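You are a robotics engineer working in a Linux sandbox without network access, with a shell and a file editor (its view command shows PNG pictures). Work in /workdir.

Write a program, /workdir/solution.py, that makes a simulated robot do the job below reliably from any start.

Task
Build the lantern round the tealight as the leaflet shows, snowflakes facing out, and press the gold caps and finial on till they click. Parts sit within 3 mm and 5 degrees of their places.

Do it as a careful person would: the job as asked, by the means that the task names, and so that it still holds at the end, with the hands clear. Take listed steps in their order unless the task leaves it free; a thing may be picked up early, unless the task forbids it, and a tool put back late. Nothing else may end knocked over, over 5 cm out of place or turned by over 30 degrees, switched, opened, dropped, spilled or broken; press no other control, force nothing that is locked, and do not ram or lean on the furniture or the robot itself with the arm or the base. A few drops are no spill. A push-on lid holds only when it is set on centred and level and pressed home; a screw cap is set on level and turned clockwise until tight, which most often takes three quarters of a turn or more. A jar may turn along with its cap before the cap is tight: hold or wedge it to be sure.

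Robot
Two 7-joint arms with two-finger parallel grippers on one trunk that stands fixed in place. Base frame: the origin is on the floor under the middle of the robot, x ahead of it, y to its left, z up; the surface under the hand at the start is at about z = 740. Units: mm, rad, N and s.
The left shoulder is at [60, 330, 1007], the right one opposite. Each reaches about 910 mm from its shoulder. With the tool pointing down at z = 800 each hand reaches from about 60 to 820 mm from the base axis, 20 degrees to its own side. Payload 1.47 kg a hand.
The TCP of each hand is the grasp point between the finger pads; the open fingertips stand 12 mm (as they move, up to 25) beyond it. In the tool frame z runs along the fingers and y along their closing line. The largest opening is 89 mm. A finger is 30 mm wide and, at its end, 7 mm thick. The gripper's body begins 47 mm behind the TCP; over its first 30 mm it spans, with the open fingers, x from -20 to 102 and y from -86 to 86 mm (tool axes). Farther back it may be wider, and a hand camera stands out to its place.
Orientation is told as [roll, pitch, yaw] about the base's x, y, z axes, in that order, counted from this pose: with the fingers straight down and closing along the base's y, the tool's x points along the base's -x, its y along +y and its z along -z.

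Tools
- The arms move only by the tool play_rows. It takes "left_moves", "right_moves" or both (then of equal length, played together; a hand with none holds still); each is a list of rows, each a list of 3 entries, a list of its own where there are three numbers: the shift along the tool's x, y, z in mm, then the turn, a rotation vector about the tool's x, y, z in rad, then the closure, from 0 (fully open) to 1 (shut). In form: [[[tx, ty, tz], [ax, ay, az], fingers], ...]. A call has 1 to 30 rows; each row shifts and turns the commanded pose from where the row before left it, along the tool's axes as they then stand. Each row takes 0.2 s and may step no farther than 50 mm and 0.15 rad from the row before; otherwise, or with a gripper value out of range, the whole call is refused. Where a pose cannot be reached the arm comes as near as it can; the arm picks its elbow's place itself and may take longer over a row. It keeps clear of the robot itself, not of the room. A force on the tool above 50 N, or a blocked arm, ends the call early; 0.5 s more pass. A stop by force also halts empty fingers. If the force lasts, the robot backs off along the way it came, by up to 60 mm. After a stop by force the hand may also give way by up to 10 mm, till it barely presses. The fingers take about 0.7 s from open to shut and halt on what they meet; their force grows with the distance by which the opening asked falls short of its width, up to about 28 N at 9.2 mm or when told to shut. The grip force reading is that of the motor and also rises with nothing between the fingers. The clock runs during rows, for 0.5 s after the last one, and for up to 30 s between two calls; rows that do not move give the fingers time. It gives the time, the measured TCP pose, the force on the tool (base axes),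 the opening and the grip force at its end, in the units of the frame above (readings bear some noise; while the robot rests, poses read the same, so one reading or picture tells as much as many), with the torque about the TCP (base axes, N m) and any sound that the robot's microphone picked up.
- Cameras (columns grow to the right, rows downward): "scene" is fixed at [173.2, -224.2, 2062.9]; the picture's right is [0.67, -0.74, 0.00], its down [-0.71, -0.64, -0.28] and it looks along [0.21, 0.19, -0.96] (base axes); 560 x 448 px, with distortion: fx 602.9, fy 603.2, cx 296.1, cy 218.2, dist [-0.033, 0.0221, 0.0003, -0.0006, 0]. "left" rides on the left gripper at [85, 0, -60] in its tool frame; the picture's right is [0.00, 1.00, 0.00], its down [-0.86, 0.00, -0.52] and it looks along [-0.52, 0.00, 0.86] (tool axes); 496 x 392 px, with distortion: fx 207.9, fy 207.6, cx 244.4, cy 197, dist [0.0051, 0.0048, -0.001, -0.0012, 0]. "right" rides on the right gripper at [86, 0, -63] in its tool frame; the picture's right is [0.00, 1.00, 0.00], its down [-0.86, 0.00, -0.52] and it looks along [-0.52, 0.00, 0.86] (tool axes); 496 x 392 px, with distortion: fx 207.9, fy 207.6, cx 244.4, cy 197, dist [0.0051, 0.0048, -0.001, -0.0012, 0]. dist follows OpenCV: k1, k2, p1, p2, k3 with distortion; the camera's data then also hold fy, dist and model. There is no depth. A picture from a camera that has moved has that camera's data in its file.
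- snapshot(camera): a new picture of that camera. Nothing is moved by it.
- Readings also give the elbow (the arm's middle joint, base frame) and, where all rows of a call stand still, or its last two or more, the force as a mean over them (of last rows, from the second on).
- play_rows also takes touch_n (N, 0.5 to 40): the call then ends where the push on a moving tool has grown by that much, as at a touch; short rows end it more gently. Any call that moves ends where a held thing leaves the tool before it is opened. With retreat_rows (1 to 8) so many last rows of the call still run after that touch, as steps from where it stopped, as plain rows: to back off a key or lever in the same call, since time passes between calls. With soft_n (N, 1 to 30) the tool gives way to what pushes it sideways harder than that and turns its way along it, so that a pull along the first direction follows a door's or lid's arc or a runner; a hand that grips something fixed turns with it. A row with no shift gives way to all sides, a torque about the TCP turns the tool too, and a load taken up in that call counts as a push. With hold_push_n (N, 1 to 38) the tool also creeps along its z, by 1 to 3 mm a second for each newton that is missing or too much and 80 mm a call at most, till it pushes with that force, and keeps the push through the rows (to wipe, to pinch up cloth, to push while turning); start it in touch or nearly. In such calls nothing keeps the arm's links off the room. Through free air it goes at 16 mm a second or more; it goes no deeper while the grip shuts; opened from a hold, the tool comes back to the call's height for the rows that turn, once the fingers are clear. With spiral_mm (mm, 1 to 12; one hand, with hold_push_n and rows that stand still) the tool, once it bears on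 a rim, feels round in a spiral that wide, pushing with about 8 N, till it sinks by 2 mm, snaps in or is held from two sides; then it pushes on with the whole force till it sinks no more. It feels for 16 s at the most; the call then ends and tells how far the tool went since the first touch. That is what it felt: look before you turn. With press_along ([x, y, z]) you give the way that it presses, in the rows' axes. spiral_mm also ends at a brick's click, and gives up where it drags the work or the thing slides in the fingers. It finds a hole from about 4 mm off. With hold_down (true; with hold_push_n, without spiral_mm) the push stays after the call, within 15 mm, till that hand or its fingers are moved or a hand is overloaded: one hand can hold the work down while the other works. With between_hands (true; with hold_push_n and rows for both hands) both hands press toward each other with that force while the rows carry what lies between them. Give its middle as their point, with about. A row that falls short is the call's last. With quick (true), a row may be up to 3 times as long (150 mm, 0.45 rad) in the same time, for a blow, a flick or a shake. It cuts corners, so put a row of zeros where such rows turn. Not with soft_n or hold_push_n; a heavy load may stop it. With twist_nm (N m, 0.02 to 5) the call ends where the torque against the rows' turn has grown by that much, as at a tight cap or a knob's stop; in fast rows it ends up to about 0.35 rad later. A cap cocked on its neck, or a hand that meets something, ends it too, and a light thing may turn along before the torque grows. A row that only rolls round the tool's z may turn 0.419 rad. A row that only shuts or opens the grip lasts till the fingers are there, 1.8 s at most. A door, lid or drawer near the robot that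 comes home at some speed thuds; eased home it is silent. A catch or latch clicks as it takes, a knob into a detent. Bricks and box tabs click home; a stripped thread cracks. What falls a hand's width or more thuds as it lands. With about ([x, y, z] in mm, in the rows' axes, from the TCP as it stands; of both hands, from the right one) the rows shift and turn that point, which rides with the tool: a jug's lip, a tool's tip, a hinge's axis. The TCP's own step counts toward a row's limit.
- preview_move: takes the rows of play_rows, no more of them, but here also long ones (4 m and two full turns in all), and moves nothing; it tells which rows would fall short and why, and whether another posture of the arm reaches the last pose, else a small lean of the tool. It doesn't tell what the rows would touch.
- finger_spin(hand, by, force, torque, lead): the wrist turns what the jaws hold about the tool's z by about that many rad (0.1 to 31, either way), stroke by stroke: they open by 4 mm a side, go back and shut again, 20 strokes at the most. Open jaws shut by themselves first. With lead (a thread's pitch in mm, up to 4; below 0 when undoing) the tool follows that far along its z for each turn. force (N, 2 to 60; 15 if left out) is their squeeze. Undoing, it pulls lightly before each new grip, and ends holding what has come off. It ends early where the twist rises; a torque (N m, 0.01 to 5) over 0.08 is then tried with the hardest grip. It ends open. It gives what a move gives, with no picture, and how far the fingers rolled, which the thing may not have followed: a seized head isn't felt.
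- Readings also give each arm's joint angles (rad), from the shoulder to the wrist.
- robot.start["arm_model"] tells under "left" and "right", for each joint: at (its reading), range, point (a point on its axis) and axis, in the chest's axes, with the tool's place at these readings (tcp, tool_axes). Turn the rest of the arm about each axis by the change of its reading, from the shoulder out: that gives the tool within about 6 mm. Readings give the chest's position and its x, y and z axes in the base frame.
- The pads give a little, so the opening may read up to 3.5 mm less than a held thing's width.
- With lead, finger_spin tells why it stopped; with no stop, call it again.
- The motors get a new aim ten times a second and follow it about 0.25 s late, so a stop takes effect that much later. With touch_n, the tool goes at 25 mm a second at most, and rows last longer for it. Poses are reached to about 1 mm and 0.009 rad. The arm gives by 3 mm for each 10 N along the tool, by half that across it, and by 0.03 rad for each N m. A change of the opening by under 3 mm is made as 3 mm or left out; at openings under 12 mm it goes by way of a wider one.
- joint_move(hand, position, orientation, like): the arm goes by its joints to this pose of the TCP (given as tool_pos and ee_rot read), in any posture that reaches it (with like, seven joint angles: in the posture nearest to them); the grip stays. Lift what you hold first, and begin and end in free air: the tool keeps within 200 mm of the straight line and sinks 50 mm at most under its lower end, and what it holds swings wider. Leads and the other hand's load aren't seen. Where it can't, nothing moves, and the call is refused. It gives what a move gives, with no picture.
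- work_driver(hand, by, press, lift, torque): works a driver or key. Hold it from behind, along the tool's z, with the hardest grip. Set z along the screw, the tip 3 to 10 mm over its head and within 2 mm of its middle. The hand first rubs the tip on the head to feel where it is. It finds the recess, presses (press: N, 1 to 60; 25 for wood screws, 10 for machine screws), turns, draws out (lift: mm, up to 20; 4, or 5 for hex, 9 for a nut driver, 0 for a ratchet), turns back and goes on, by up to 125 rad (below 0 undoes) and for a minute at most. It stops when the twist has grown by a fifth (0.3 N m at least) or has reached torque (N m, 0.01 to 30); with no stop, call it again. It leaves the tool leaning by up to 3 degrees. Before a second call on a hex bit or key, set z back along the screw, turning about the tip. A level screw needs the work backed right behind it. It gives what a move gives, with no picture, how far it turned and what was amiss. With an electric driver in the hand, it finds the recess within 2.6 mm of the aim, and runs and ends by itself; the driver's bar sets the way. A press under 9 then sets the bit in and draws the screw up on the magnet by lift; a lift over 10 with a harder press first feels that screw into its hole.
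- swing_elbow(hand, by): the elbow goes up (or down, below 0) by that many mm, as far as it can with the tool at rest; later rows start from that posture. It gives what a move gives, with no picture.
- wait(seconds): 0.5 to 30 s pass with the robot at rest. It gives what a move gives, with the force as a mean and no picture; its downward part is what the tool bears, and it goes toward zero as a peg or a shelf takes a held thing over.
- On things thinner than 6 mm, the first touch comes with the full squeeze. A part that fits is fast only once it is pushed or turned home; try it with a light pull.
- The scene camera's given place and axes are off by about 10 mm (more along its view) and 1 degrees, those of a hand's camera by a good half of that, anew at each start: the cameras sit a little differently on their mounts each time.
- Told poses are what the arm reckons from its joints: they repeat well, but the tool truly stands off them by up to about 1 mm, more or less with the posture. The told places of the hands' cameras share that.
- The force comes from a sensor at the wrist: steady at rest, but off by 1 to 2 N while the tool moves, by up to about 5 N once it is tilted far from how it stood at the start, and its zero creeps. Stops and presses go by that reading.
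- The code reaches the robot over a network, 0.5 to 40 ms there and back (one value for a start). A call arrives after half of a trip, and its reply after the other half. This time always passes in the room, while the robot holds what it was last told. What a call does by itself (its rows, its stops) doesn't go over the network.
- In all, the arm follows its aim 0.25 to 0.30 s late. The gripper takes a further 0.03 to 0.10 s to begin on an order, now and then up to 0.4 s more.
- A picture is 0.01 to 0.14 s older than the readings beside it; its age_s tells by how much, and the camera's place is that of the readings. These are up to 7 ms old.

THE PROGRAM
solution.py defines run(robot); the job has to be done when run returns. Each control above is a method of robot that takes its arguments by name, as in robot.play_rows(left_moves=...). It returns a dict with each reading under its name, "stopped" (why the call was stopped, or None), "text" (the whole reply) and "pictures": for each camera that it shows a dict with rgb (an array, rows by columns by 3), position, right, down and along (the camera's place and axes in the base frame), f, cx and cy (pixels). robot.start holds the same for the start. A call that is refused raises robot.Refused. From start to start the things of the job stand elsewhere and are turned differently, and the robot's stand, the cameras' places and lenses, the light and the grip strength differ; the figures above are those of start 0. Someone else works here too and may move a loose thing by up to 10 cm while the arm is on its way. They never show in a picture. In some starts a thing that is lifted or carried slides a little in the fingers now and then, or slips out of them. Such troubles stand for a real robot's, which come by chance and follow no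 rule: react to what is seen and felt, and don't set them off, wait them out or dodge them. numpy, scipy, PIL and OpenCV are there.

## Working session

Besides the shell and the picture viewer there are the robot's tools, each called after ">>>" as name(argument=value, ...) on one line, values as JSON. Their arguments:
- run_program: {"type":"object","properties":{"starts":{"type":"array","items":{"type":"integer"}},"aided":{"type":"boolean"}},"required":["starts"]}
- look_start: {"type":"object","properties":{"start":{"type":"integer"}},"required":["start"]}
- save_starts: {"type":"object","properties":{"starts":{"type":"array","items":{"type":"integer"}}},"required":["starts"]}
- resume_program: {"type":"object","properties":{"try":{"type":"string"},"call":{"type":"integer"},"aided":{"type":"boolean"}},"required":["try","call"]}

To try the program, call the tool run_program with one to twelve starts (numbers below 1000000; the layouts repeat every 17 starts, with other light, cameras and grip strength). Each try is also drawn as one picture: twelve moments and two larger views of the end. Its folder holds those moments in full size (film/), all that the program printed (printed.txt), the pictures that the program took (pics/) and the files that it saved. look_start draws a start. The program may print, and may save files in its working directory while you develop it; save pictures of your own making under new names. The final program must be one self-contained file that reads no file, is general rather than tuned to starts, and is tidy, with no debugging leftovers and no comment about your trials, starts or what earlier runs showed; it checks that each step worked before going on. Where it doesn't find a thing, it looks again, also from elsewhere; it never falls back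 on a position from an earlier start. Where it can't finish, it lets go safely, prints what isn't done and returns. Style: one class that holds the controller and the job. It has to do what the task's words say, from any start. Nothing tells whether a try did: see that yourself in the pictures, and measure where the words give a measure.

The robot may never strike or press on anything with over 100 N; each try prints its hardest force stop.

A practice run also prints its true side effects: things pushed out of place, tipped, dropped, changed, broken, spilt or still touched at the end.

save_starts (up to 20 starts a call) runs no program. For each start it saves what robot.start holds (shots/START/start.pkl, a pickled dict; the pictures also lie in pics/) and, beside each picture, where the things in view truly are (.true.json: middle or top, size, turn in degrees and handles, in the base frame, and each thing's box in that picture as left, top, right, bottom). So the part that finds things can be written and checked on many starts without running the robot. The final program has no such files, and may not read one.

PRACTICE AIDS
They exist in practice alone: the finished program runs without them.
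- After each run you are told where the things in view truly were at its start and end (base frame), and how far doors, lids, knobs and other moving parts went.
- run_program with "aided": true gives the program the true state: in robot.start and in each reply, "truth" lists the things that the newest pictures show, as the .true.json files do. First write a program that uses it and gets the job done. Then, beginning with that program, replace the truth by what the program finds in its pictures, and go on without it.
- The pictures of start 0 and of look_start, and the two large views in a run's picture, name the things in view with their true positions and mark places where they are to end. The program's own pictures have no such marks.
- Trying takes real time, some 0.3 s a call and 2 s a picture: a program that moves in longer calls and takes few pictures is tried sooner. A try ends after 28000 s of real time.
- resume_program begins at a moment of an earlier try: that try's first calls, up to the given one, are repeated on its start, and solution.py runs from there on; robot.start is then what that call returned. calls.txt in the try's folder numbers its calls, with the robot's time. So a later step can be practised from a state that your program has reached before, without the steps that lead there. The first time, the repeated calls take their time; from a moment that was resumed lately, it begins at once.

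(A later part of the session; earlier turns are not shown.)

```bash
cd /workdir && cat src/70_seeing.py src/75_finding.py
```

```text
    # ------------------------------------------------------------ seeing

    def look(self, hand):
        """Takes a picture with a hand's camera."""
        picture = self.robot.snapshot(camera=hand.name)["pictures"][hand.name]
        tool, opening = self.tool(hand), float(self.reading(hand, "grip_width"))
        near = np.concatenate([grown(finger_boxes(opening), 1.5), [box((-27, 35), 55, (-120, -46))]])
        return Record(
            image=(picture["rgb"] / np.float32(255)) ** np.float32(2.2), hand=hand, opening=opening,
            focal=np.array([picture["f"], picture.get("fy", picture["f"])]),
            centre=np.array([picture["cx"], picture["cy"]]), distortion=picture.get("dist", [0] * 5),
            bodies=np.concatenate([tool @ near, self.body(self.other(hand), load=False)]),
            loads=[(each.part, self.tool(each) @ each.hold @ each.part.kind.boxes) for each in self.hands if each.part],
            tool=tool, colours=None)

    def sight(self, view, shape, chain, without=()):
        """A shape to be fitted in a view, with all that may hide it."""
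        loads = [boxes for part, boxes in view.loads if id(part) not in map(id, without)]
        covers = np.concatenate([view.bodies, self.things(without, furniture=False)] + loads)
        return Record(view=view, shape=shape, chain=chain, covers=chained(world_chain(view)) @ covers)

    def viewpoints(self, hand, target, distances, pitches=(-0.3, 0.0, 0.25, 0.5)):
        """Tool poses from which a hand's camera faces a point, with their joints and costs."""
        turns = np.array([yawed(yaw) @ pose(turn=(roll, 0, 0)) @ pitched(pitch) @ DOWN
                          for yaw in np.arange(16) * np.pi / 8
                          for pitch in pitches for roll in (0, -0.35, 0.35)])
        aims = apply(inv(hand.camera.pose), np.outer(distances, (0, -0.2, 0.98)))
        tools = (pose(target) @ turns[:, None] @ pose(-aims)).reshape(-1, 4, 4)
        joints, strain = postures(hand.arm, tools)
        tools, joints, strain = (values[strain < 4] for values in (tools, joints, strain))
        gaps = clearance(arm_boxes(hand.arm, joints, self.carried(hand)), self.things(), 30)
        return tools[gaps > 25], joints[gaps > 25], strain[gaps > 25]

    def survey(self, hand, shift=0):
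        """Pictures of a hand's half of the table from high up."""
        side, views = np.sign(hand.arm.points[0, 1]), []
        self.park(self.other(hand))
        for x, y, turn in ((440, 90, -1), (600, 250, -1), (600, 150, 1), (450, 370, 1)):
            goal = pose((x - shift, (y + shift) * side, 1085)) @ yawed(-turn * side * np.pi / 2) @ DOWN
            with suppress(Trouble):
                self.travel(hand, goal)
                views.append(self.look(hand))
        return views

    def circle(self, hand, target, distances, count):
        """Pictures of a point with the hand turned as differently as its arm allows."""
        tools, joints, strain = self.viewpoints(hand, target, distances)
        if len(tools) < count:
            return []
        eyes = (tools @ inv(hand.camera.pose))[:, :3, 3]
        lines = beam(eyes, target + 28 * unit(eyes - target), 4)
        hidden = clearance(lines[:, None], self.things(furniture=False), 1) < 0
        cost = 0.15 * strain + norm(tools[:, :3, 3] - target, axis=1) / 400 + 0.7 * hidden
        chosen = [cost.argmin()]
        while len(chosen) < count:
            novelty = np.min([apart(tools[i], tools)[1] for i in chosen], 0)
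            chosen.append((cost - np.minimum(novelty, 1.3)).argmin())
        chosen.sort(key=lambda i: -joints[i, 6] * np.sign(self.reading(hand, "joint angles")[6]))
        self.make_room(hand, tools[chosen])
        views = []
        for i in chosen:
            with suppress(Trouble):
                self.travel(hand, tools[i])
                views.append(self.look(hand))
        return views

    def refine(self, part, views, shift, turn, reaches=(6, 4, 3, 2, 2)):
        """Fits a part that no hand holds to the views; returns the sights."""
        middle = pose(apply(part.pose, part.kind.middle))
        chain = [link(middle, shift, turn), link(inv(middle) @ part.pose)]
        sights = [self.sight(view, part.kind.shape, world_chain(view, 0.5 * (len(views) > 1)) + chain, [part])
                  for view in views]
        fit(sights, reaches)
        part.pose = chained(chain)
        return sights

    # ------------------------------------------------------------ finding things

    def on_mat(self, points, margin=0.0):
        return (abs(apply(inv(self.mat.pose), points)[..., :2]) < np.add(MAT_HALF, margin)).all(-1)

    def ground(self, point):
        """The height of the mat or the table under a point."""
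        return self.mat.pose[2, 3] + MAT_THICKNESS * self.on_mat(point)

    def nearest(self, views, point, count):
        """Those views that show a point from nearest by."""
        seen = [(apply(chained(world_chain(view)), point), view) for view in views]
        seen = [(norm(at), view) for at, view in seen if at[2] > 20 and in_picture(view, project(view, at), 20)]
        return [view for _, view in sorted(seen, key=lambda pair: pair[0])[:count]]

    def find_leaflet(self, views):
        """The box of the leaflet: in the leaning plane behind the mat where its colours agree best."""
        across, behind = np.arange(-450, 451, 5.0), np.arange(0, 150, 4.0)
        page = np.stack(np.meshgrid([0.0], across, np.arange(20, 300, 6.0), indexing="ij"), -1)[0]
        foot, lean = self.mat.pose @ pose((MAT_HALF[0], 0, 0)), pitched(LEAFLET_LEAN)
        colour = np.array([(votes(views, apply(foot @ pose((gap, 0, 0)) @ lean, page))[[GREEN, WOOD]] ** 3).sum((0, 2))
                           for gap in behind])
        planes = list(product(behind, np.arange(-0.25, 0.25, 0.01)))
        rows = np.array([np.round((gap - slope * across) / 4) for gap, slope in planes], int)
        agreed = colour[rows.clip(0, len(behind) - 1), np.arange(len(across))]
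        best = agreed.sum(1).argmax()
        middle = np.average(across, weights=agreed[best] ** 2 + 1e-6)
        gap, slope = planes[best]
        return foot @ pose((gap, 0, 0)) @ yawed(slope) @ lean @ box((-3, 150), (middle - 245, middle + 265), (0, 340))

    def map_room(self, views, height):
        """Finds the mat, the leaflet behind it and the cloth beside it; returns the colour maps."""
        maps = ColourMaps(views, (600, 0), (400, 640))
        patches = maps.patches(maps[height + MAT_THICKNESS][BLUE] > 0.5)
        if not patches or (abs(patches[0][2] - MAT_HALF) > 40).any():
            raise Trouble("the mat is not to be seen")
        self.mat = Record(kind=MAT, pose=up(height) @ patches[0][1])
        leaflet = self.find_leaflet(views)
        beside = ~self.on_mat(maps.grid, 25) & ~within(maps.grid + (0, 0, height + 20), grown(leaflet, 25)[None])
        cloths = [up(height) @ place @ box(*half, (0, 60), 10)
                  for area, place, half in maps.patches(beside & (maps[height + 20][GREEN] > 0.5)) if area > 2500]
        self.clutter = [leaflet] + cloths
        self.furnish(self.clutter, height)
        return maps

    def candidates(self, kind, rests, maps, count, beyond=0):
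        """Where on the mat, or that far beyond it, the colours hint at a part; the best first."""
        found, on_mat, table = [], self.on_mat(maps.grid), self.mat.pose[2, 3]
        around = self.on_mat(maps.grid, beyond) & ~within(maps.grid + (0, 0, table + 2), self.furniture)
        for height, allowed in ((MAT_THICKNESS, on_mat), (0, around & ~on_mat)):
            if allowed.any():
                found += maps.peaks(kind, yawed(turn_of(self.mat.pose)[2]) @ rests, table + height,
                                    count, 22, allowed)
        return sorted(found, key=lambda peak: -peak[1])[:count]

    def free(self, part):
        """Whether a part would be clear of all others."""
        others = [other.pose @ other.kind.boxes for other in self.parts if other is not part]
        gap = clearance((part.pose @ part.kind.boxes)[None], np.concatenate(others))[0]
        return gap > (8 if part.kind is PANEL else -5)

    def best_fit(self, kind, starts, views):
        """A part fitted to the views from each of these poses: the best one, and its support."""
        parts = [Record(kind=kind, pose=start, seat=None) for start in starts]
        shares = [support(self.refine(part, views, (4, 4, 0.4), (0.002, 0.002, 0.1), (4, 3, 2, 2, 2)))
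                  for part in parts]
        return parts[np.argmax(shares)], max(shares)

    def look_closer(self, point, distances, count=3):
        """Pictures from round a point, by whichever hand gets there."""
        views = []
        for farther, hand in product((0, 50, 110), sorted(self.hands, key=lambda hand: norm(hand.arm.points[0] - point))):
            if len(views) < count:
                views += self.circle(hand, point, np.add(distances, farther), count)
        return views

    def find(self, kind, maps, count, beyond):
        """Looks for that many parts of a kind, and adds those that it finds to the known ones."""
        found = []
        for starts, score in self.candidates(kind, kind.rests, maps, 2 * count + 1, beyond):
            views = self.nearest(maps.views, apply(starts[0], kind.middle), 10)
            if views and self.free(Record(kind=kind, pose=starts[0])):
                part, share = self.best_fit(kind, starts, views)
                found.append(Record(part=part, share=share, score=score + share, starts=starts))
        for guess in sorted(found, key=lambda guess: -guess.score):
            part, share = guess.part, guess.share
            if not count or guess.score < 0.8 or not self.free(part):
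                continue
            if share < 0.6:
                part, share = self.best_fit(kind, [part.pose, *guess.starts], self.look_over(part, (210, 250)))
            self.parts += [part] * int(share > 0.55)
            self.log("found", kind.name, part.pose[:3, 3], float(guess.score), guess.share, share)
            count -= int(share > 0.55)

    def greenness(self, panel, views):
        """How much greener a panel looks from its y side than from the other."""
        points, total = apply(panel.pose, PANEL.face), 0
        others = box_planes(self.things([panel], furniture=False))
        for view in views:
            eye = inv(chained(world_chain(view)))[:3, 3]
            shares = votes([view], points[None])[:, 0] @ ~blocked(points, eye, others) / len(points)
            facing = unit(eye - points.mean(0)) @ panel.pose[:3, 1]
            total += (shares[GREEN] - shares[GREY] - shares[LIGHT]) * np.sign(facing) * (abs(facing) > 0.15)
        return total

    def face_snowflakes(self, panel, views):
        """Turns a panel's pose so that its y points to the green side with the snowflakes."""
        green = self.greenness(panel, views)
        if abs(green) < 0.6:
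            green += self.greenness(panel, self.look_closer(apply(panel.pose, PANEL.middle), (210, 250), 4))
        self.log("green", float(green))
        if green < 0:
            panel.pose = panel.pose @ yawed(np.pi)

    def identify(self, guesses, views, shift, turn, tint=2.0):
        """Of guesses of a kind and a pose, the one that fits the views best: its score and the part.

        Its colours count so many times as much as its edges.
        """
        def trial(kind, start, reaches):
            part = Record(kind=kind, pose=start, seat=None)
            sights = self.refine(part, views, shift, turn, reaches)
            score = support(sights) + (tint and tint * overlap(sights, kind.colours))
            sunk = self.ground(apply(part.pose, kind.middle)) - apply(part.pose, kind.shape.points)[:, 2].min()
            return score / (1 + 0.775 * tint) - max(0, sunk - 2) / 40, part, sights

        if not views:
            return 0, None
        trials = sorted((trial(kind, start, (6, 4, 3)) for kind, start in guesses), key=lambda t: -t[0])
        trials = sorted((trial(part.kind, part.pose, (3, 2, 2)) for _, part, _ in trials[:8]), key=lambda t: -t[0])
        self.log("identify", apply(trials[0][1].pose, trials[0][1].kind.middle), *[f"{p.kind.name[:3]}{np.degrees(np.arccos(p.pose[2,2].clip(-1,1))):.0f}/{np.degrees(np.arctan2(p.pose[1,2],p.pose[0,2])):.0f}:{s:.2f}" for s, p, _ in trials], sights=trials[0][2])
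        return trials[0][:2]

    def look_over(self, part, distances, count=3):
        """Close pictures of what may be a part, taken so as to keep clear of it."""
        self.parts.append(part)
        views = self.look_closer(apply(part.pose, part.kind.middle), distances, count)
        self.parts.pop()
        return views

    def identify_gold(self, place, views):
        """Which gold part rests near a place, and how: its score and the part."""
        maps = ColourMaps(views, place[:2], (22, 22))
        patches = maps.patches(maps[place[2] + 8][GOLD] > 0.7)
        spot = pose((*(patches[0][1][:2, 3] if patches else place[:2]), place[2]), turn_of(self.mat.pose))
        guesses = [(kind, spot @ rest) for kind in (CAP, FINIAL) for rest in kind.rests]
        return self.identify(guesses, views, (3, 3, 0.4), (0.02, 0.02, 0.25))

    def find_gold(self, maps):
        """Looks closely at the gold spots on the mat and round it till no cap or finial is missing."""
        views = []
        for starts, _ in self.candidates(CAP, EYE[None], maps, self.missing(CAP) + self.missing(FINIAL) + 3, 130):
            spot = Record(kind=CAP, pose=starts[0])
            if self.missing(CAP) + self.missing(FINIAL) > 0 and self.free(spot):
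                place = spot.pose[:3, 3]
                close = [view for view in self.nearest(views, place, 3) if norm(view.tool[:3, 3] - place) < 120]
                if len(close) < 3:
                    close = self.look_over(spot, (160, 190))
                    views += close
                score, part = self.identify_gold(place, close)
                if score > 0.62 and self.free(part):
                    self.parts.append(part)

    def best_stray(self, kind, views, middle, half):
        """The likeliest poses of a fallen part in a rectangle, each as a score and a part; the best first."""
        maps = ColourMaps(self.unexplained(views, kind), middle, half, doubt=1.5)
        found = [self.identify([(kind, start) for start in starts],
                               self.nearest(maps.views, apply(starts[0], kind.middle), 6), 4, 0.15, 1)
                 for starts in maps.strays(kind, self.ground, grown(self.things(), 1), self.chance)]
        return sorted((guess for guess in found if guess[0] > 0.4), key=lambda guess: -guess[0])

    def find_fallen(self, kind, views):
        """Looks for a part that has fallen, and may lie anyhow and on top of other things."""
        for _, part in self.best_stray(kind, views, self.mat.pose[:2, 3], np.add(MAT_HALF, 130))[:3]:
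            middle = apply(part.pose, kind.middle)
            close = self.look_over(part, np.add((150, 190), 1.2 * kind.radius), 4) + self.nearest(views, middle, 2)
            guesses = [part] + [other for _, other in self.best_stray(kind, close, middle[:2], [kind.radius + 15] * 2)]
            close = self.unexplained(close, kind)
            score, part = self.identify([(kind, guess.pose) for guess in guesses], close, 3, 0.15, 1)
            for jolt in (0, 3, 2, 0):
                turns = [EYE] * 20 if jolt else kind.lookalikes
                steps = self.chance.normal(size=(2, len(turns), 3)) * jolt
                turns = [EYE, *(pose(steps[0], steps[1] / kind.radius) @ turns)]
                starts = part.pose @ pose(kind.middle) @ turns @ pose(-kind.middle)
                score, part = self.identify([(kind, start) for start in starts], close, 3, 0.15, 1)
            if score > 0.62:
                part.pose = max(part.pose @ kind.symmetry, key=lambda alike: alike[2, 2].round(3))
                self.parts.append(part)
                return

    def calibrate(self):
        """Finds the base, and from it how each camera truly sits on its hand; returns the views."""
        left, right = self.hands
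        views = self.survey(right) + self.survey(left)
        for hand in self.hands:
            hand.white = table_colour([view for view in views if view.hand is hand])
        found = self.candidates(BASE, BASE.rests, self.map_room(views, TABLE_HEIGHT), 1)
        if not found:
            raise Trouble("the base is not to be seen")
        self.base = Record(kind=BASE, pose=found[0][0][0], seat=EYE)
        self.parts = [self.base]
        self.furniture = np.concatenate([self.furniture, [self.mat.pose @ box(*MAT_HALF, (0, 108))]])
        close = [view for hand in (left, right)
                 for view in self.circle(hand, self.base.pose[:3, 3] + (0, 0, 16), (215, 250, 290), 7)]
        sights = self.refine(self.base, close, (15, 15, 3), (0.001, 0.001, 0.1), (16, 12, 8, 6, 4, 3, 2, 2))
        self.log("base", self.base.pose[:3, 3], len(close), support(sights))
        if len(close) < 10 or support(sights) < 0.6:
            raise Trouble("the base is not seen well enough")
        for hand in self.hands:
            hand.camera = link(hand.camera.pose)
        for view in views:
            view.colours = None
        return views + close

    def take_stock(self, views):
        """Finds the room and the parts, and notes the stands that the posts and panels leave behind."""
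        maps = self.map_room(views, self.base.pose[2, 3] - MAT_THICKNESS)
        self.refine(self.mat, views, (4, 4, 0.2), (0.0005, 0.0005, 0.02), (4, 3, 2, 2))
        self.furniture = np.concatenate([self.furniture, self.mat.pose @ MAT.boxes])
        maps = ColourMaps(views, self.mat.pose[:2, 3], np.add(MAT_HALF, 130))
        for kind, count, beyond in ((FRAME, 1, 130), (ROOF, 1, 130), (TEALIGHT, 1, 130), (POST, 4, 0), (PANEL, 4, 0)):
            self.find(kind, maps, count, beyond)
        self.holders = np.concatenate([self.holders] + [part.pose @ part.kind.stand for part in self.parts
                                                        if part.kind in (POST, PANEL, FRAME)])
        for panel in self.loose(PANEL):
            self.face_snowflakes(panel, views)
        self.find_gold(maps)
        for kind, _ in STEPS:
            self.search(kind)

    def loose(self, kind):
        return [part for part in self.parts if part.kind is kind and part.seat is None]

    def missing(self, kind):
        """How many parts of a kind are not known to be anywhere."""
        return len(SEATS[kind.name]) - sum(part.kind is kind for part in self.parts)

    def lose(self, part):
        """Forgets where a part is, but for where to start looking."""
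        for hand in self.hands:
            if hand.part is part:
                part.pose, hand.part = self.tool(hand) @ hand.hold, None
        self.parts = [other for other in self.parts if other is not part]
        self.last_seen = apply(part.pose, part.kind.middle)

    def unexplained(self, views, kind):
        """The views without the colours of the room, and of known things that look like this kind."""
        alike = [grown(part.pose @ part.kind.boxes, 1.5) for part in self.parts
                 if set(kind.colours) & set(part.kind.colours)]
        alike = np.concatenate(alike + [grown(self.holders, 2)] * (kind is FRAME) + [self.holders[:0]])
        result = []
        for view in views:
            colours, beyond = colours_of(view).copy(), ~silhouette(view, grown(self.mat.pose @ MAT.boxes, -2))
            broad = cv2.morphologyEx(np.uint8(beyond & (colours != LIGHT)), cv2.MORPH_OPEN, np.ones((25, 25))) > 0
            room = silhouette(view, np.array(self.clutter)) | np.isin(colours, (LIGHT, WOOD)) | broad & (colours == GREY)
            colours[(beyond & room | silhouette(view, alike)) & np.isin(colours, kind.colours)] = HIDDEN
            result.append(Record(**{**vars(view), "colours": colours}))
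        return result

    def at_seat(self, kind, seat, views, enough):
        """The part that the views show on a seat, or None."""
        goal, tint = self.base.pose @ seat, 2 * (kind in (CAP, FINIAL, TEALIGHT))
        (score, part), *raised = [self.identify([(kind, up(height) @ goal)], views, (0.5, 0.5, 1), 0.008, tint)
                                  for height in (0.5, 5, 10)]
        self.log("at seat", kind.name, float(score), part and (part.pose - goal)[:3, 3], [round(float(o), 2) for o, _ in raised])
        if score > max(enough, *(other - 0.1 for other, _ in raised)) and -2.6 < (part.pose - goal)[2, 3] < 3.2:
            return part
        return None

    def search_views(self, kind, views):
        """Looks for missing parts of a kind in pictures: on their seats, at rest as they come, then fallen."""
        for seat in SEATS[kind.name]:
            part = self.missing(kind) > 0 and not self.filled(kind, seat) and self.at_seat(kind, seat, views, 0.62)
            if part:
                if kind not in (CAP, FINIAL):
                    part.seat, part.pose = seat, self.base.pose @ seat
                self.parts.append(part)
        known, area = len(self.parts), (self.mat.pose[:2, 3], np.add(MAT_HALF, 130))
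        if kind in (CAP, FINIAL):
            self.find_gold(ColourMaps(self.unexplained(views, kind), *area))
        elif self.missing(kind) > 0:
            plain = self.unexplained(views, kind) if kind in (POST, PANEL) else views
            self.find(kind, ColourMaps(plain, *area), self.missing(kind), 130 * (plain is views))
        if self.missing(kind) > 0:
            self.find_fallen(kind, views)
        for panel in self.parts[known:] * (kind is PANEL):
            self.face_snowflakes(panel, views)

    def search(self, kind):
        """Looks for missing parts of a kind: round where one was last, then all over the table."""
        spot, self.last_seen = self.last_seen, None
        if spot is not None:
            spot[2] = (spot[2] + 2 * self.ground(spot)) / 3
            self.search_views(kind, self.look_closer(spot, (270, 320), 4))
        for shift in (0,) if self.loose(kind) else (0, 40):
            if self.missing(kind) > 0:
                self.search_views(kind, [view for hand in self.hands for view in self.survey(hand, shift)])
```

```bash
cd /workdir && cat src/80_planning.py
```

```text
    # ------------------------------------------------------------ choosing grasps

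    def rate(self, hand, part, tools, width, rise):
        """Costs of tool poses on a part, for coming along the fingers and for lifting it so high."""
        fixed = np.concatenate([self.things([part]), grown(self.other(hand).parked, 25)])
        cost = np.zeros(len(tools))
        closed, opened = hand_boxes(width + 3), hand_boxes(min(width + SPARE, WIDEST))
        near = np.minimum(8, lowest(tools[:, None] @ closed[[1, 6, -1]]) - self.mat.pose[2, 3])
        live = np.flatnonzero(near > 1.1)
        for boxes, lift, back in ([(closed[[2, 7]], 0, 0)] + [(opened, 0, back) for back in np.linspace(0, BACK, 5)]
                                  + [(closed, lift, 0) for lift in np.linspace(0, rise, int(rise / 15) + 2)]):
            moved = up(lift) @ withdrawn(part.kind, tools, back)
            near[live] = np.minimum(near[live], clearance(moved[live, None] @ boxes, fixed, 8))
            live = live[near[live] > 1.1]
            if len(boxes) > 2 and (lift, back) in ((0, 0), (0, BACK), (rise, 0)):
                joints, strain = postures(hand.arm, moved[live])
                cost[live] += strain / 2 + abs(joints - self.reading(hand, "joint angles")).sum(1) / 40
                live = live[np.isfinite(strain)]
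        result = np.full(len(tools), np.inf)
        result[live] = cost[live] + (8 - near[live]) / 5
        return result

    def rate_grasps(self, hand, part, places, rise):
        """Costs of each of a part's grasps at each of these poses of it."""
        kind = part.kind
        tools = places @ kind.tools[:, None]
        cost = np.zeros(tools.shape[:2])
        for width in np.unique(kind.widths):
            alike = np.broadcast_to(kind.widths[:, None] == width, cost.shape)
            cost[alike] = self.rate(hand, part, tools[alike], width, rise)
        return cost

    def blind(self, hand, part, tools):
        """At which of these tool poses something hides a part from the camera of the coming hand."""
        eyes = (withdrawn(part.kind, tools, BACK) @ inv(hand.camera.pose))[:, :3, 3]
        spots = (tools @ up(15))[:, :3, 3]
        lines = beam(eyes, spots + 0.12 * (eyes - spots), 6)
        return clearance(lines[:, None], self.things([part], furniture=False), 1) < 0

    def best_goal(self, hand, goals, rise, extra=0.0):
        """Which of these poses the held part is best brought to; None if to none of them."""
        cost = extra + self.rate(hand, hand.part, goals @ inv(hand.hold), hand.width, rise)
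        return cost.argmin() if np.isfinite(cost).any() else None

    def free_spots(self, part):
        """Free places on the mat that both arms reach well, the best first."""
        spots = apply(self.mat.pose, np.array(list(product(
            np.arange(-130, 131, 20), np.arange(-300, 301, 20), [MAT_THICKNESS]))))
        room = clearance((pose(spots) @ box(1, 1, (1, 60)))[:, None], self.things([part], furniture=False), 90)
        cost, chosen = norm(spots[:, :2] - (430, 0), axis=1) / 5 - room, []
        for _ in range(3):
            chosen.append(spots[cost.argmin()])
            cost[norm(spots - chosen[-1], axis=1) < 70] = np.inf
        return pose(chosen)

    def fit_together(self, kind, tool, width):
        """For each of a part's symmetries, which grasps leave room for a hand that has it by this tool pose."""
        other = np.concatenate([tool @ up(-back) @ hand_boxes(min(width + SPARE, WIDEST)) for back in (0, 25)])
        tools = kind.symmetry[:, None] @ kind.tools
        fits = np.tile(kind.widths == kind.widths[0], (len(tools), 1))
        for back in (0, 25):
            fits[fits] = clearance((tools[fits] @ up(-back))[:, None] @ hand_boxes(kind.widths[0] + SPARE), other, 4) > 3
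        return fits

    def onward(self, part, seat, detours):
        """For each hand and grasp, the cost of getting a part from there to its seat."""
        kind = part.kind
        goals = self.base.pose @ seat @ kind.symmetry
        cost = np.array([self.rate_grasps(hand, part, goals, kind.entry + HOVER).min(1) for hand in self.hands])
        if detours and kind is not PANEL:
            upright = self.free_spots(part)[0] @ round_about(8) @ kind.rests[0]
            staged = np.array([self.rate_grasps(hand, part, upright, LIFT).min(1) for hand in self.hands])
            cost = np.minimum(cost, np.minimum(8 + staged, 30))
        if detours and kind in PASSABLE:
            if kind.name not in self.pairs:
                self.pairs[kind.name] = [self.fit_together(kind, grasp.tool, grasp.width).any(0) for grasp in kind.grasps]
            for _ in range(3):
                passed = np.where(self.pairs[kind.name], (cost + kind.costs)[::-1, None], np.inf)
                cost = np.minimum(cost, 9 + passed.min(2))
        return cost + kind.costs

    def choose(self, parts, seat):
        """The best hand, part and grasp for a seat, or None.

        Where no plain grasp leads straight there, detours count too, and fingers that come a
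        little askew: the part lines up with them as they shut.
        """
        kind = parts[0].kind
        tips = (kind.tools @ up(fingertip(kind.widths) - 7))[:, None, None]
        for detours in (False, True):
            skews = np.array([0] + both(0.06, 0.12) * detours)
            shifts = kind.symmetry[:, None] @ tips @ pose(turn=np.outer(skews, (1, 0, 0))) @ inv(tips)
            shifts = shifts.reshape(len(tips), -1, 4, 4)
            onward, choices = self.onward(parts[0], seat, detours), []
            for hand, part in product(self.hands, parts):
                cost = (self.rate_grasps(hand, part, part.pose @ shifts, LIFT)
                        + np.tile(40 * abs(skews), len(kind.symmetry)) + onward[int(hand is self.hands[1]), :, None])
                cost[np.outer(kind.widths, np.tile(abs(skews), len(kind.symmetry))) > 3.5] = np.inf
                possible = np.isfinite(cost)
                tools = (part.pose @ shifts @ kind.tools[:, None])[possible]
                cost[possible] += 4 * self.blind(hand, part, tools)
                for failed in self.failed_grasps if len(tools) else ():
                    distance, angle = apart(failed, tools)
                    cost[possible] += 6 * np.exp(-distance / 30 - angle / 0.5)
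                grasp, shift = np.unravel_index(cost.argmin(), cost.shape)
                choices.append(Record(cost=cost[grasp, shift], hand=hand, part=part, shift=shifts[grasp, shift],
                                      hold=inv(kind.tools[grasp]), width=kind.widths[grasp]))
            choice = min(choices, key=lambda choice: choice.cost)
            if choice.cost < (np.inf if detours else 12):
                self.log("choice", kind.name, choice.hand.name, choice.cost, choice.part.pose[:3, 3], "z", (choice.part.pose @ choice.shift @ inv(choice.hold))[:3, 2], "detour" * detours)
                return choice
        return None

    def pushes(self, part):
        """Ways to push a part to where it has more room: a cost, the shut fingers' start, and their shift."""
        kind, steps = part.kind, np.arange(0, 131, 10)
        middle, points = apply(part.pose, kind.middle), apply(part.pose, kind.shape.points)
        leans = pose(turn=[(0, 0, 0)] + [turn[:3, 0] * lean for turn in round_about(4) for lean in (0.3, 0.6)])
        turns = (leans[:, None] @ round_about(4) @ DOWN @ up(-fingertip(0))).reshape(-1, 4, 4)
        shut = hand_boxes(0)
        turns = up(-lowest(turns[:, None] @ shut[[1, 2, 6, 7]])) @ turns
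        for heading in round_about(16):
            way, side = heading[:3, 0], heading[:3, 1]
            slid = (pose(np.outer(steps, way) + (0, 0, 1)) @ part.pose)[:, None] @ kind.boxes
            gaps = clearance(slid, self.things([part]))
            gain = clearance(slid, self.things([part], furniture=False), 45) - steps * (0.1 + 0.05 * way[0])
            safe = self.on_mat(middle + np.outer(steps, way), -30) | (way[0] > -0.1 and not self.on_mat(middle))
            length = steps[np.where(np.cumprod(gaps > min(gaps[0], 0) - 3) * safe, gain, -np.inf).argmax()]
            behind = min(points[abs((points - middle) @ side) < 12], key=lambda point: point @ way)
            spot = middle + way * ((behind - middle) @ way - 22)
            spot[2] = max(behind[2] - 7, self.ground(spot) + 1.5)
            tools = pose(spot) @ heading @ turns
            coming = np.concatenate([tools[:, None] @ up(-back) @ shut for back in (0, 20, 40)], 1)
            tools = tools[clearance(coming, part.pose @ kind.boxes) > 2]
            for hand in self.hands if length and len(tools) else ():
                line = pose(np.outer(np.linspace(0, length + 15, 8), way))[:, None] @ tools
                cost = self.rate(hand, part, line.reshape(-1, 4, 4), 0, 15).reshape(8, -1).max(0)
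                cost += 3 * (1 + tools[:, 2, 2]) + abs(tools[:, :3, 0] @ way) - gain[steps == length] / 6
                yield cost.min() + self.chance.random(), hand, tools[cost.argmin()], way * (length + 15)

    def meeting(self, giver, hold):
        """A pose of the held part in mid air at which the other hand can take it in that hold."""
        taker = self.other(giver)
        fingers = [inv(giver.hold)[:3, 2], inv(hold)[:3, 2]][::1 if giver is self.hands[0] else -1]
        above, left = -unit(fingers[0] + fingers[1]), unit(fingers[1] - fingers[0])
        level = pose(turn=Rotation.from_matrix([np.cross(left, above), left, above]).as_rotvec())
        places = np.array([pose((x, y, z)) @ yawed(yaw) @ pitched(pitch) @ pose(turn=(roll, 0, 0))
                           for x, y, z, yaw, pitch, roll in product(
                               (380, 480), (-80, 80), (960, 1040), (-1, -0.5, 0, 0.5, 1), (-1, -0.5, 0), (-0.4, 0, 0.4))])
        places = places @ level @ pose(-giver.part.kind.middle)
        cost, bodies = 0, []
        for hand, held in ((giver, giver.hold), (taker, hold)):
            cost += postures(hand.arm, places @ inv(held) @ up(-BACK))[1]
            joints, strain = postures(hand.arm, places @ inv(held))
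            bodies.append(arm_boxes(hand.arm, joints, self.carried(hand)))
            cost += strain + abs(joints - self.reading(hand, "joint angles")).sum(1) / 10
            cost += np.where(clearance(bodies[-1], self.things(), 30) > 25, 0, np.inf)
        for first, second in (bodies, bodies[::-1]):
            cost += np.where(clearance(first[:, -2:], second, 40) > 35, 0, np.inf)
        return places[cost.argmin()] if np.isfinite(cost).any() else None
```

```bash
cd /workdir && cat src/85_skills.py src/99_run.py
```

```text
    # ------------------------------------------------------------ taking and setting down

    def sight_part(self, hand, part, shift, turn, enough):
        """Corrects a part's pose by a picture from the hand that goes for it; tells whether it may be there."""
        before = part.pose
        sights = self.refine(part, [self.look(hand)], shift, turn, (5, 3, 2, 2))
        distance, angle = apart(before @ pose(part.kind.middle), part.pose @ pose(part.kind.middle))
        self.log("sight", part.kind.name, hand.name, support(sights), len(sights[0].support), distance, angle, sights=sights)
        hidden, share = len(sights[0].support) < 12, support(sights)
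        if hidden or share < 0.4:
            part.pose = before
        return hidden or (share > enough and distance < (10 if share > 0.65 else 5))

    def grasp(self, hand, part, hold, width, shift=(2, 2, 0.4), turn=(0.003, 0.003, 0.04), enough=0.45):
        """Brings the fingers round a part and shuts them; tells whether it was still there to be had.

        Fingers that touch down early take the part as it is, if enough of it is between them.
        """
        self.set_fingers(hand, width + SPARE)
        self.travel(hand, withdrawn(part.kind, part.pose @ inv(hold), BACK))
        if not self.sight_part(hand, part, shift, turn, enough):
            return False
        tool = part.pose @ inv(hold)
        if not self.move(hand, [withdrawn(part.kind, tool, BACK - 8), tool], 5, touch_n=5):
            hold = inv(withdrawn(part.kind, tool, apart(tool, self.tool(hand))[0] + 1.5)) @ part.pose
            self.log("short", (inv(tool) @ self.tool(hand))[:3, 3])
        depth = fingertip(width) - apply(hold, part.kind.shape.points)[:, 2].min()
        if (apart(part.pose @ inv(hold), tool)[0] < np.clip(depth, 0.1, 8) and self.sight_part(
                hand, part, np.multiply(shift, 0.4), np.multiply(turn, 0.4), enough / 2)):
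            self.settle(hand, part.pose @ inv(hold), within=0.7)
            if depth < 2:
                hold = up(-self.feel_ground(hand, width)) @ hold
            found = self.set_fingers(hand, 0)
            self.log("width", found)
            if max(width - 2.5, 0.7) < found < width + 1.5:
                hand.part, hand.hold, hand.width = part, hold, width
                return True
        self.failed_grasps.append(tool)
        self.back_off(hand, part.kind, width)
        return False

    def feel_ground(self, hand, width):
        """Goes so deep that the fingertips will brush the ground as they shut; returns how far it went."""
        start = hand.aim
        self.move(hand, [start @ up(10)], 1, touch_n=3)
        self.move(hand, [self.tool(hand) @ up(fingertip(WIDEST) - fingertip(width) + 0.8)])
        self.log("felt", (inv(start) @ hand.aim)[2, 3])
        return (inv(start) @ hand.aim)[2, 3]

    def back_off(self, hand, kind, width):
        """Opens the fingers and draws them back, or up if they meet something."""
        self.set_fingers(hand, width + SPARE)
        raised = up(2) @ hand.aim
        if not self.move(hand, [withdrawn(kind, raised, distance) for distance in (2, BACK)], 5, touch_n=8):
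            self.log("back off stopped", self.reading(hand, "wrist_force"))
            self.move(hand, [up(BACK) @ hand.aim], 5, touch_n=12)

    def release(self, hand):
        part, hand.part = hand.part, None
        part.pose = self.tool(hand) @ hand.hold
        self.back_off(hand, part.kind, hand.width)

    def pick(self, choice):
        """Takes a part where it rests and lifts it."""
        hand, part = choice.hand, choice.part
        hold = choice.hold @ inv(choice.shift)
        self.make_room(hand, [part.pose @ inv(hold)])
        if not self.grasp(hand, part, hold, choice.width):
            self.lose(part)
            raise Trouble(f"the {part.kind.name} was not where it had been seen")
        hand.hold, self.failed_grasps = hand.hold @ choice.shift, []
        self.move(hand, [up(LIFT) @ hand.aim], 8)

    def set_down(self, hand, tilts):
        """Sets the held part on a free spot of the mat, tilted by one of these angles; tells whether it could.

        A tilted part is laid with its top toward the robot; it finds its own rest, and has to be looked for.
        """
        part, kind = hand.part, hand.part.kind
        turns = (round_about(12)[:, None, None] @ pitched(tilts)[:, None] @ kind.symmetry).reshape(-1, 4, 4)
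        foot = (turns[:, 2, :3] @ kind.shape.points.T).min(1)
        fingers = np.concatenate([hand_boxes(hand.width + more) for more in (3, SPARE)])
        gap = np.maximum(0, foot + 1.2 - lowest((turns @ inv(hand.hold))[:, None] @ fingers))
        cost = gap / 2 + 3 * np.arccos(turns[:, 2, 2].clip(-1, 1)) + 3 * turns[:, 0, 2]
        cost += np.where(gap < 15 * np.any(tilts) + 0.01, self.chance.random(len(gap)), np.inf)
        spots = self.free_spots(part)
        goals = (spots[:, None] @ up(gap - foot) @ turns).reshape(-1, 4, 4)
        best = self.best_goal(hand, goals, LIFT, np.tile(cost, len(spots)))
        if best is None:
            return False
        tool = goals[best] @ inv(hand.hold)
        self.make_room(hand, [tool])
        self.travel(hand, up(LIFT) @ tool)
        self.measure(hand, [self.look(hand)])
        self.move(hand, [up(10) @ goals[best] @ inv(hand.hold)], 10)
        self.lower(hand, 13, 1, 3)
        self.log("set down", goals[best][:3, 3], goals[best][:3, 2], self.height(hand, goals[best]))
        self.release(hand)
        part.pose = goals[best]
        if part.pose[2, 2] < 0.999:
            self.lose(part)
        return True

    def nudge(self, part):
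        """Pushes a part that cannot be taken hold of with shut fingertips; it then has to be looked for."""
        cost, hand, tool, shift = min(self.pushes(part), key=lambda push: push[0], default=[np.inf] * 4)
        if np.isfinite(cost):
            self.log("nudge", hand.name, cost, apply(part.pose, part.kind.middle), shift, tool[:3, 2])
            self.set_fingers(hand, 0)
            self.make_room(hand, [tool, pose(shift) @ tool])
            self.travel(hand, tool @ up(-25))
            if self.move(hand, [tool], 4, touch_n=4) and part.kind is PANEL:
                self.lower(hand, 3, 1, 2)
            self.move(hand, [pose(shift) @ hand.aim], 5, touch_n=9)
            self.move(hand, [pose(-5 * unit(shift)) @ hand.aim @ up(-back) for back in (1, 25)], 8)
            part.pose = pose(shift) @ part.pose
        self.lose(part)
        raise Trouble(f"a {part.kind.name} cannot be taken hold of where it is seen")

    def hand_over(self, giver, seat):
        """Passes the held part to the other hand, in a grasp that brings it nearer to its seat."""
        taker, part, kind = self.other(giver), giver.part, giver.part.kind
        if kind not in PASSABLE:
            return False
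        cost = self.onward(part, seat, True)[int(taker is self.hands[1])]
        cost = np.where(self.fit_together(kind, inv(giver.hold), giver.width), cost, np.inf).ravel()
        holds = inv(kind.symmetry[:, None] @ kind.tools).reshape(-1, 4, 4)
        for grasp in cost.argsort()[:min(12, np.isfinite(cost).sum())]:
            place = self.meeting(giver, holds[grasp])
            if place is not None:
                break
        else:
            return False
        self.log("hand over", giver.name, cost[grasp], place[:3, 3], place[:3, 2])
        tool = place @ inv(giver.hold)
        self.make_room(giver, [tool])
        self.travel(giver, tool)
        self.measure(giver, self.views_of_load(giver, [tool], apply(place, kind.middle), kind is PANEL))
        part.pose = self.tool(giver) @ giver.hold
        if not self.grasp(taker, part, holds[grasp], kind.widths[0], 1.5, 0.015, 0.25):
            raise Trouble(f"the {taker.name} hand missed the {kind.name}")
        self.release(giver)
        return True

    # ------------------------------------------------------------ building

    def observe(self, hand, tools, target):
        """Sets the other hand where it sees a point from the side while this one works there."""
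        watcher = self.other(hand)
        joints = postures(hand.arm, np.array(tools))[0]
        busy = arm_boxes(hand.arm, joints, self.carried(hand)).reshape(-1, 4, 4)
        covers = box_planes(np.concatenate([self.things(), self.body(hand, load=False)]))
        spots, joints, cost = self.viewpoints(watcher, target, (230, 300), (-1.1, -0.75, 0.75, 1.1))
        eyes = (spots @ inv(watcher.camera.pose))[:, :3, 3]
        across = abs(unit(eyes - target) @ hand.aim[:3, 1])
        cost = (cost / 3 - 4 * np.minimum(across, 0.8) + norm(eyes - target, axis=1) / 150
                + abs(joints - self.reading(watcher, "joint angles")).sum(1) / 12)
        clear = clearance(arm_boxes(watcher.arm, joints, self.carried(watcher)), busy, 40) > 35
        order = [i for i in cost.argsort()
                 if clear[i] and across[i] > 0.35 and not blocked(target[None], eyes[i], covers)[0]]
        for i in order[:4]:
            with suppress(Trouble):
                self.travel(watcher, spots[i])
                return True
        self.make_room(hand, tools)
        return False

    def views_of_load(self, hand, tools, target, watched):
        """Pictures of a held part by its own hand and, if it is to be watched, by the other."""
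        watching = watched and self.observe(hand, tools, target)
        return [self.look(each) for each in [hand] + [self.other(hand)] * watching]

    def fit_lantern(self, views, chains):
        """Fits the base and what sits on it to the views, from poses round about if need be.

        Returns the base's pose and its support; the lantern as it is known follows that pose.
        """
        def trial(start, reaches):
            base.prior = start
            for each in sum(chains, [base]):
                each.pose = each.prior
            fit(sights, reaches)
            return support(sights), base.pose

        for again in (True, True, True, False):
            base, sights = link(EYE, (1.5, 1.5, 0.6), (0.002, 0.002, 0.01)), []
            for view, chain in zip(views, chains):
                sights.append(self.sight(view, BASE.rods, chain + [base], [self.base]))
                sights += [self.sight(view, part.kind.shape, chain + [base, link(part.seat)], [part])
                           for part in self.parts if part.seat is not None and part.kind is not PANEL]
            share, found = trial(self.base.pose, (5, 3, 2, 2))
            self.log("lantern", share, (found - self.base.pose)[:3, 3], round(turn_of(inv(self.base.pose) @ found)[2] * 1000), sights=sights if share < 0.7 else None)
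            if share > 0.68 or not again:
                break
            starts = [self.base.pose @ pose((x, y, 0), (0, 0, yaw))
                      for x, y, yaw in product((0, 6, -6), (0, 6, -6), (0, 0.1, -0.1))]
            better, other = max((trial(start, (9, 6, 4, 3, 2)) for start in starts), key=lambda each: each[0])
            if better < share + 0.04:
                share, found = trial(found, (3, 2))
                break
            self.follow(other)
        if share > 0.55:
            self.follow(found)
        return found, share

    def measure(self, hand, views, final=True, placing=False):
        """Fits the lantern and the held part to the views; returns the base's pose as this hand has it."""
        kind, tool = hand.part.kind, self.tool(hand)
        chains = [[hand.camera, link(inv(tool))] if view.hand is hand else world_chain(view, 1.0) for view in views]
        base, standing = self.fit_lantern(views, chains) if placing else (None, 0)
        pads = up(fingertip(hand.width) - 8) @ pitched(np.arctan2(-tool[2, 0], -tool[2, 2]))
        sights = [self.sight(view, kind.shape, [link(chained(chain) @ tool)], [hand.part])
                  for view, chain in zip(views, chains)]

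        def trial(hold, shift, turn, reaches):
            grip = [link(pads, (shift, 0.3, shift), (0.005, turn, 0.005)), link(inv(pads) @ hold)]
            for sight in sights:
                sight.chain[1:] = grip
            fit(sights, reaches)
            slid, turned = apart(pads, chained(grip) @ inv(hand.hold) @ pads)
            doubt = 0.07 * np.tanh(slid / 2.5) + 0.1 * np.tanh(turned / 0.05)
            return Record(share=support(sights), merit=support(sights) - doubt, hold=chained(grip))

        trials = [trial(pads @ pose((x, 0, z), (0, turn, 0)) @ inv(pads) @ hand.hold, 1.8, 0.01 + abs(turn) / 3, (5, 3))
                  for x, z, turn in product([0] + both(4, 8), (0, 4, 8, 12, 17), [0] + both(0.08, 0.22))
                  if turn == 0 or abs(x) + z < 9]
        trials = [trial(each.hold, 0.7, 0.015, (3, 2, 2)) for each in sorted(trials, key=lambda each: -each.merit)[:3]]
        best = max([trial(hand.hold, 0.5, 0.01, (5, 3, 2, 2))] + trials, key=lambda each: each.merit)
        change = inv(pads) @ best.hold @ inv(hand.hold) @ pads
        first = trial(hand.hold, 0.5, 0.01, (5, 3, 2, 2)).share; trial(best.hold, 0.005, 0.0001, (2,))
        self.log("measure", len(views), first, best.share, "SLID" * int(norm(change[:3, 3]) > 2.5), "grip", change[::2, 3], round(turn_of(change)[1] * 1000), sights=sights)
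        moved = norm(apply(best.hold, kind.shape.points) - apply(hand.hold, kind.shape.points), axis=1).max()
        sure = moved < 2.5 and best.share > kind.seen - 0.1
        if sure or final:
            hand.hold = best.hold
        return Record(base=base, sure=sure and standing > 0.6)

    def lower(self, hand, depth, stride, push):
        """Goes straight down till the hand pushes that hard; tells whether it went all the way."""
        return self.move(hand, [up(-depth) @ hand.aim], stride, touch_n=push)

    def height(self, hand, goal):
        """How far the held part is over its goal."""
        return (self.tool(hand) @ hand.hold - goal)[2, 3]

    def enter(self, hand, goal, patient):
        """Feels for the way in, always at the likeliest spot that no touch has ruled out."""
        kind, rim = hand.part.kind, 0
        spots = np.array(list(product(np.arange(-4, 4.1, 0.5), np.arange(-4, 4.1, 0.5), [0])))
        chance = np.exp(-norm(spots, axis=1) ** 2 / 3)
        fits = norm(spots[:, None] - spots, axis=2) < kind.play
        for attempt in range(8 if patient else 3):
            mouth = pose(spots[(fits @ chance).argmax()] + (0, 0, kind.entry + rim + 2.5)) @ goal @ inv(hand.hold)
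            self.move(hand, [up(0.5 if attempt else HOVER - 3) @ mouth], 8)
            if attempt or self.move(hand, [mouth], 2.5, touch_n=3.5):
                self.settle(hand, mouth, hand.hold[:3, 3])
                self.lower(hand, min(kind.entry, 7) + rim + 2.5, 1, 3.5)
            offset = (self.tool(hand) @ hand.hold - goal)[:3, 3] - (0, 0, kind.entry)
            self.log("entered", offset, self.reading(hand, "wrist_force"))
            if offset[2] < -3:
                return True
            chance[norm((spots - offset)[:, :2], axis=1) < kind.play] *= 0.15
            rim = max(0, offset[2])
            self.move(hand, [up(3) @ hand.aim])
            if rim > 2.5 and not patient:
                break
        return False

    def slide_home(self, hand, goal):
        """Slides a part that has found its way in down to its seat; tells whether it got there.

        A panel may have slid along the fingers unseen, and so arrives early.
        """
        for push in (4, 9):
            if self.height(hand, goal) > 12:
                self.lower(hand, self.height(hand, goal) - 5, 5, push + 3)
            if self.height(hand, goal) < 18:
                self.lower(hand, max(self.height(hand, goal), 0) + 3, 1, push)
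            self.log("seated", self.height(hand, goal), self.reading(hand, "wrist_force"), (self.tool(hand) @ hand.hold - goal)[:2, 3])
            if self.height(hand, goal) < 2.8:
                return True
        return self.height(hand, goal) < 16 and hand.part.kind in (POST, PANEL)

    def press(self, hand, forces, clicks):
        """Presses straight down, harder step by step, till there are more clicks than these."""
        def push(force):
            self.move(hand, [hand.aim] * 5, hold_push_n=force, press_along=(-hand.aim[2, :3]).tolist())
            hand.aim = self.tool(hand)
            self.log("press", force, hand.aim[2, 3], self.reading(hand, "wrist_force"), self.state.get("heard"))

        for force in forces:
            if self.clicks == clicks:
                push(force)
        push(1.5)

    def press_home(self, part, clicks):
        """Presses a cap or the finial from above with shut fingertips, till there are more clicks than these."""
        kind = part.kind
        tools = np.concatenate([part.pose @ kind.symmetry @ press.tool for press in kind.presses])
        cost = np.array([self.rate(hand, part, tools, 0, 12) for hand in self.hands])
        cost += 2 * np.repeat([press.cost for press in kind.presses], len(kind.symmetry))
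        for _ in range(2):
            if self.clicks > clicks or not np.isfinite(cost.min()):
                return
            which, best = np.unravel_index(cost.argmin(), cost.shape)
            hand, tool = self.hands[which], tools[best]
            self.log("press home", hand.name, cost.min(), tool[:3, 2])
            cost[which, apart(tool, tools)[1] < 0.6] += 3
            self.set_fingers(hand, 0)
            self.make_room(hand, [tool])
            self.travel(hand, up(12) @ tool)
            self.settle(hand, up(12) @ tool)
            if not self.lower(hand, 16, 2, 3):
                self.press(hand, (15, 22, 29, 34, 38, 38), clicks)
            self.move(hand, [up(15) @ hand.aim], 5)

    def place(self, hand, seat):
        """Brings the held part down on its seat and lets go of it.

        The other hand looks on if the part's own hand is not sure of it; that sees a panel only edge on.
        """
        part, kind, clicks = hand.part, hand.part.kind, self.clicks
        for watched in (kind is PANEL, True):
            home = self.base.pose @ seat @ inv(hand.hold)
            hover = up(kind.entry + HOVER) @ home
            tools = [hover, home, withdrawn(kind, home, BACK)]
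            self.make_room(hand, tools)
            self.travel(hand, hover)
            foot = apply(self.base.pose @ seat, (0, 0, kind.entry + HOVER))
            seen = self.measure(hand, self.views_of_load(hand, tools, foot, watched), watched, True)
            goal = seen.base @ seat
            if (seen.sure or watched) and self.best_goal(hand, goal[None], kind.entry) is not None:
                if self.enter(hand, goal, watched):
                    break
        else:
            raise Trouble(f"the {kind.name} does not find its way in")
        if kind in (CAP, FINIAL):
            self.press(hand, (8, 15), clicks)
        elif not self.slide_home(hand, goal):
            self.move(hand, [up(kind.entry + HOVER - self.height(hand, goal)) @ hand.aim], 8)
            raise Trouble(f"the {kind.name} does not go home")
        self.release(hand)
        if kind in (CAP, FINIAL) and self.clicks == clicks:
            part.pose = goal
            self.press_home(part, clicks)
            if self.clicks == clicks:
                self.lose(part)
                raise Trouble(f"the {kind.name} does not click")
        part.seat, part.pose = seat, self.base.pose @ seat

    def follow(self, base):
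        """Moves the lantern, as it is known, level to where its base was seen."""
        shift = (base - self.base.pose)[:3, 3] * (1, 1, 0)
        moved = pose(shift) @ self.base.pose @ yawed(turn_of(inv(self.base.pose) @ base)[2])
        for part in self.parts:
            if part.seat is not None:
                part.pose = moved @ part.seat

    def filled(self, kind, seat):
        return any(part.kind is kind and part.seat is not None and norm((part.seat - seat)[:3, 3]) < 5
                   for part in self.parts)

    def advance(self, kind, seat):
        """Takes the next step toward getting a part of this kind onto a seat."""
        hand = next((hand for hand in self.hands if hand.part), None)
        if hand:
            best = self.best_goal(hand, self.base.pose @ seat @ kind.symmetry, kind.entry + HOVER)
            if best is not None:
                hand.hold = hand.hold @ inv(kind.symmetry[best])
                self.place(hand, seat)
            elif not ((kind is not PANEL and self.set_down(hand, [0])) or self.hand_over(hand, seat)
                      or self.set_down(hand, np.radians([15, 30, 90, 105]))):
                raise Trouble(f"the {kind.name} cannot be set down as it is held")
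        elif self.loose(kind) and self.last_seen is None:
            fallen = [part for part in self.loose(kind) if kind in (POST, PANEL) and part.pose[2, 2] < 0.99]
            choice = self.choose(fallen or self.loose(kind), seat)
            if choice:
                self.pick(choice)
            else:
                self.nudge((fallen or self.loose(kind))[-1])
        else:
            self.search(kind)
            if not (self.loose(kind) or self.filled(kind, seat)):
                raise Trouble(f"no {kind.name} is to be found")

    def install(self, kind, seat):
        """Gets a part of this kind onto a seat, going on from whatever each step has left."""
        troubles = []
        for _ in range(30):
            if self.filled(kind, seat):
                return
            try:
                self.advance(kind, seat)
            except Trouble as trouble:
                self.log("TROUBLE", trouble)
                troubles.append(str(trouble))
                if troubles.count(str(trouble)) > 2 + 2 * ("seen" in str(trouble)):
                    raise
        raise Trouble(f"the {kind.name} cannot be brought to its place")

    def pull_base(self):
        """Slides the base a little nearer, by a rod, if it stands far out or has a part close behind it."""
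        base, middle = self.base, self.base.pose[:3, 3]
        behind = pose(middle) @ box((40, 170), 110, 40)
        if middle[0] < FAR and not within(np.array([part.pose[:3, 3] for part in self.parts]), [behind]).any():
            return
        shifts = pose(np.outer(np.arange(12, 39, 2), (-1, 0, 0)))
        swept = (shifts @ pose(middle) @ box((-100, 0), 66, (2, 30)))[:, None]
        shifts = shifts[clearance(swept, self.things([base])) > 0]
        places = base.pose @ BASE.symmetry
        cost = np.array([self.rate_grasps(hand, base, places, 0) + BASE.costs[:, None] for hand in self.hands])
        cost += 2 * abs((places @ BASE.tools[:, None])[..., 1, 1]) + (places @ BASE.tools[:, None])[..., 0, 3] / 100
        which, grasp, place = np.unravel_index(cost.argmin(), cost.shape)
        hand, hold = self.hands[which], inv(BASE.symmetry[place] @ BASE.tools[grasp])
        if len(shifts) and np.isfinite(cost.min()):
            self.make_room(hand, shifts @ base.pose @ inv(hold))
            level = base.pose
            if self.grasp(hand, base, hold, BASE.widths[grasp]):
                self.move(hand, [shifts[-1] @ hand.aim], 3, touch_n=15)
                self.release(hand)
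            base.pose, moved = level, base.pose
            self.follow(moved)
            self.view_lantern()

    def view_lantern(self):
        """Looks at the lantern from all round to find afresh where it stands; returns the pictures."""
        views = self.look_closer(apply(self.base.pose, (0, 0, 70)), (230, 270))
        if not views or self.fit_lantern(views, [world_chain(view) for view in views])[1] < 0.5:
            raise Trouble("the lantern is not where it stood")
        return views

    def inspect(self, kind):
        """Checks by sight that the parts of a kind sit on their seats, and forgets those that do not."""
        views = self.view_lantern()
        for part in [part for part in self.parts if part.kind is kind and part.seat is not None]:
            known = self.parts
            self.parts = [other for other in known if other is not part]
            if self.at_seat(kind, part.seat, views, 0.45):
                self.parts = known
            else:
                self.last_seen = apply(part.pose, kind.middle)

    def build(self):
        if len(self.loose(TEALIGHT)):
            self.pull_base()
        for kind, seats in STEPS:
            for _ in range(3):
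                if all(self.filled(kind, seat) for seat in seats):
                    break
                for seat in sorted(seats, key=lambda seat: -(self.base.pose @ seat)[0, 3]):
                    self.install(kind, seat)
                    self.checkpoint(kind.name)
                self.inspect(kind)
            if not all(self.filled(kind, seat) for seat in seats):
                raise Trouble(f"a {kind.name} does not stay on its seat")

    def stand_clear(self):
        """Sets down what is still held, and takes both hands away."""
        for hand in self.hands:
            with suppress(Trouble):
                if hand.part and not (self.set_down(hand, [0]) or self.set_down(hand, np.radians([15, 90, 180]))):
                    self.travel(hand, self.free_spots(hand.part)[0] @ up(130) @ yawed(np.pi) @ DOWN)
                    self.lower(hand, 130, 5, 3)
                    self.release(hand)
        for hand in self.hands:
            with suppress(Trouble):
                self.park(hand)

    def run(self):
        try:
            if not self.base:
                self.take_stock(self.calibrate())
                self.checkpoint("stock")
            self.build()
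            print("The lantern is built.")
        except (Trouble, self.robot.Refused) as trouble:
            left = [kind.name for kind, seats in STEPS for seat in seats if not self.filled(kind, seat)]
            print(f"Not finished: {trouble}. Not in place: {', '.join(left)}.")
        self.stand_clear()

def run(robot):
    LanternBuilder(robot).run()
```

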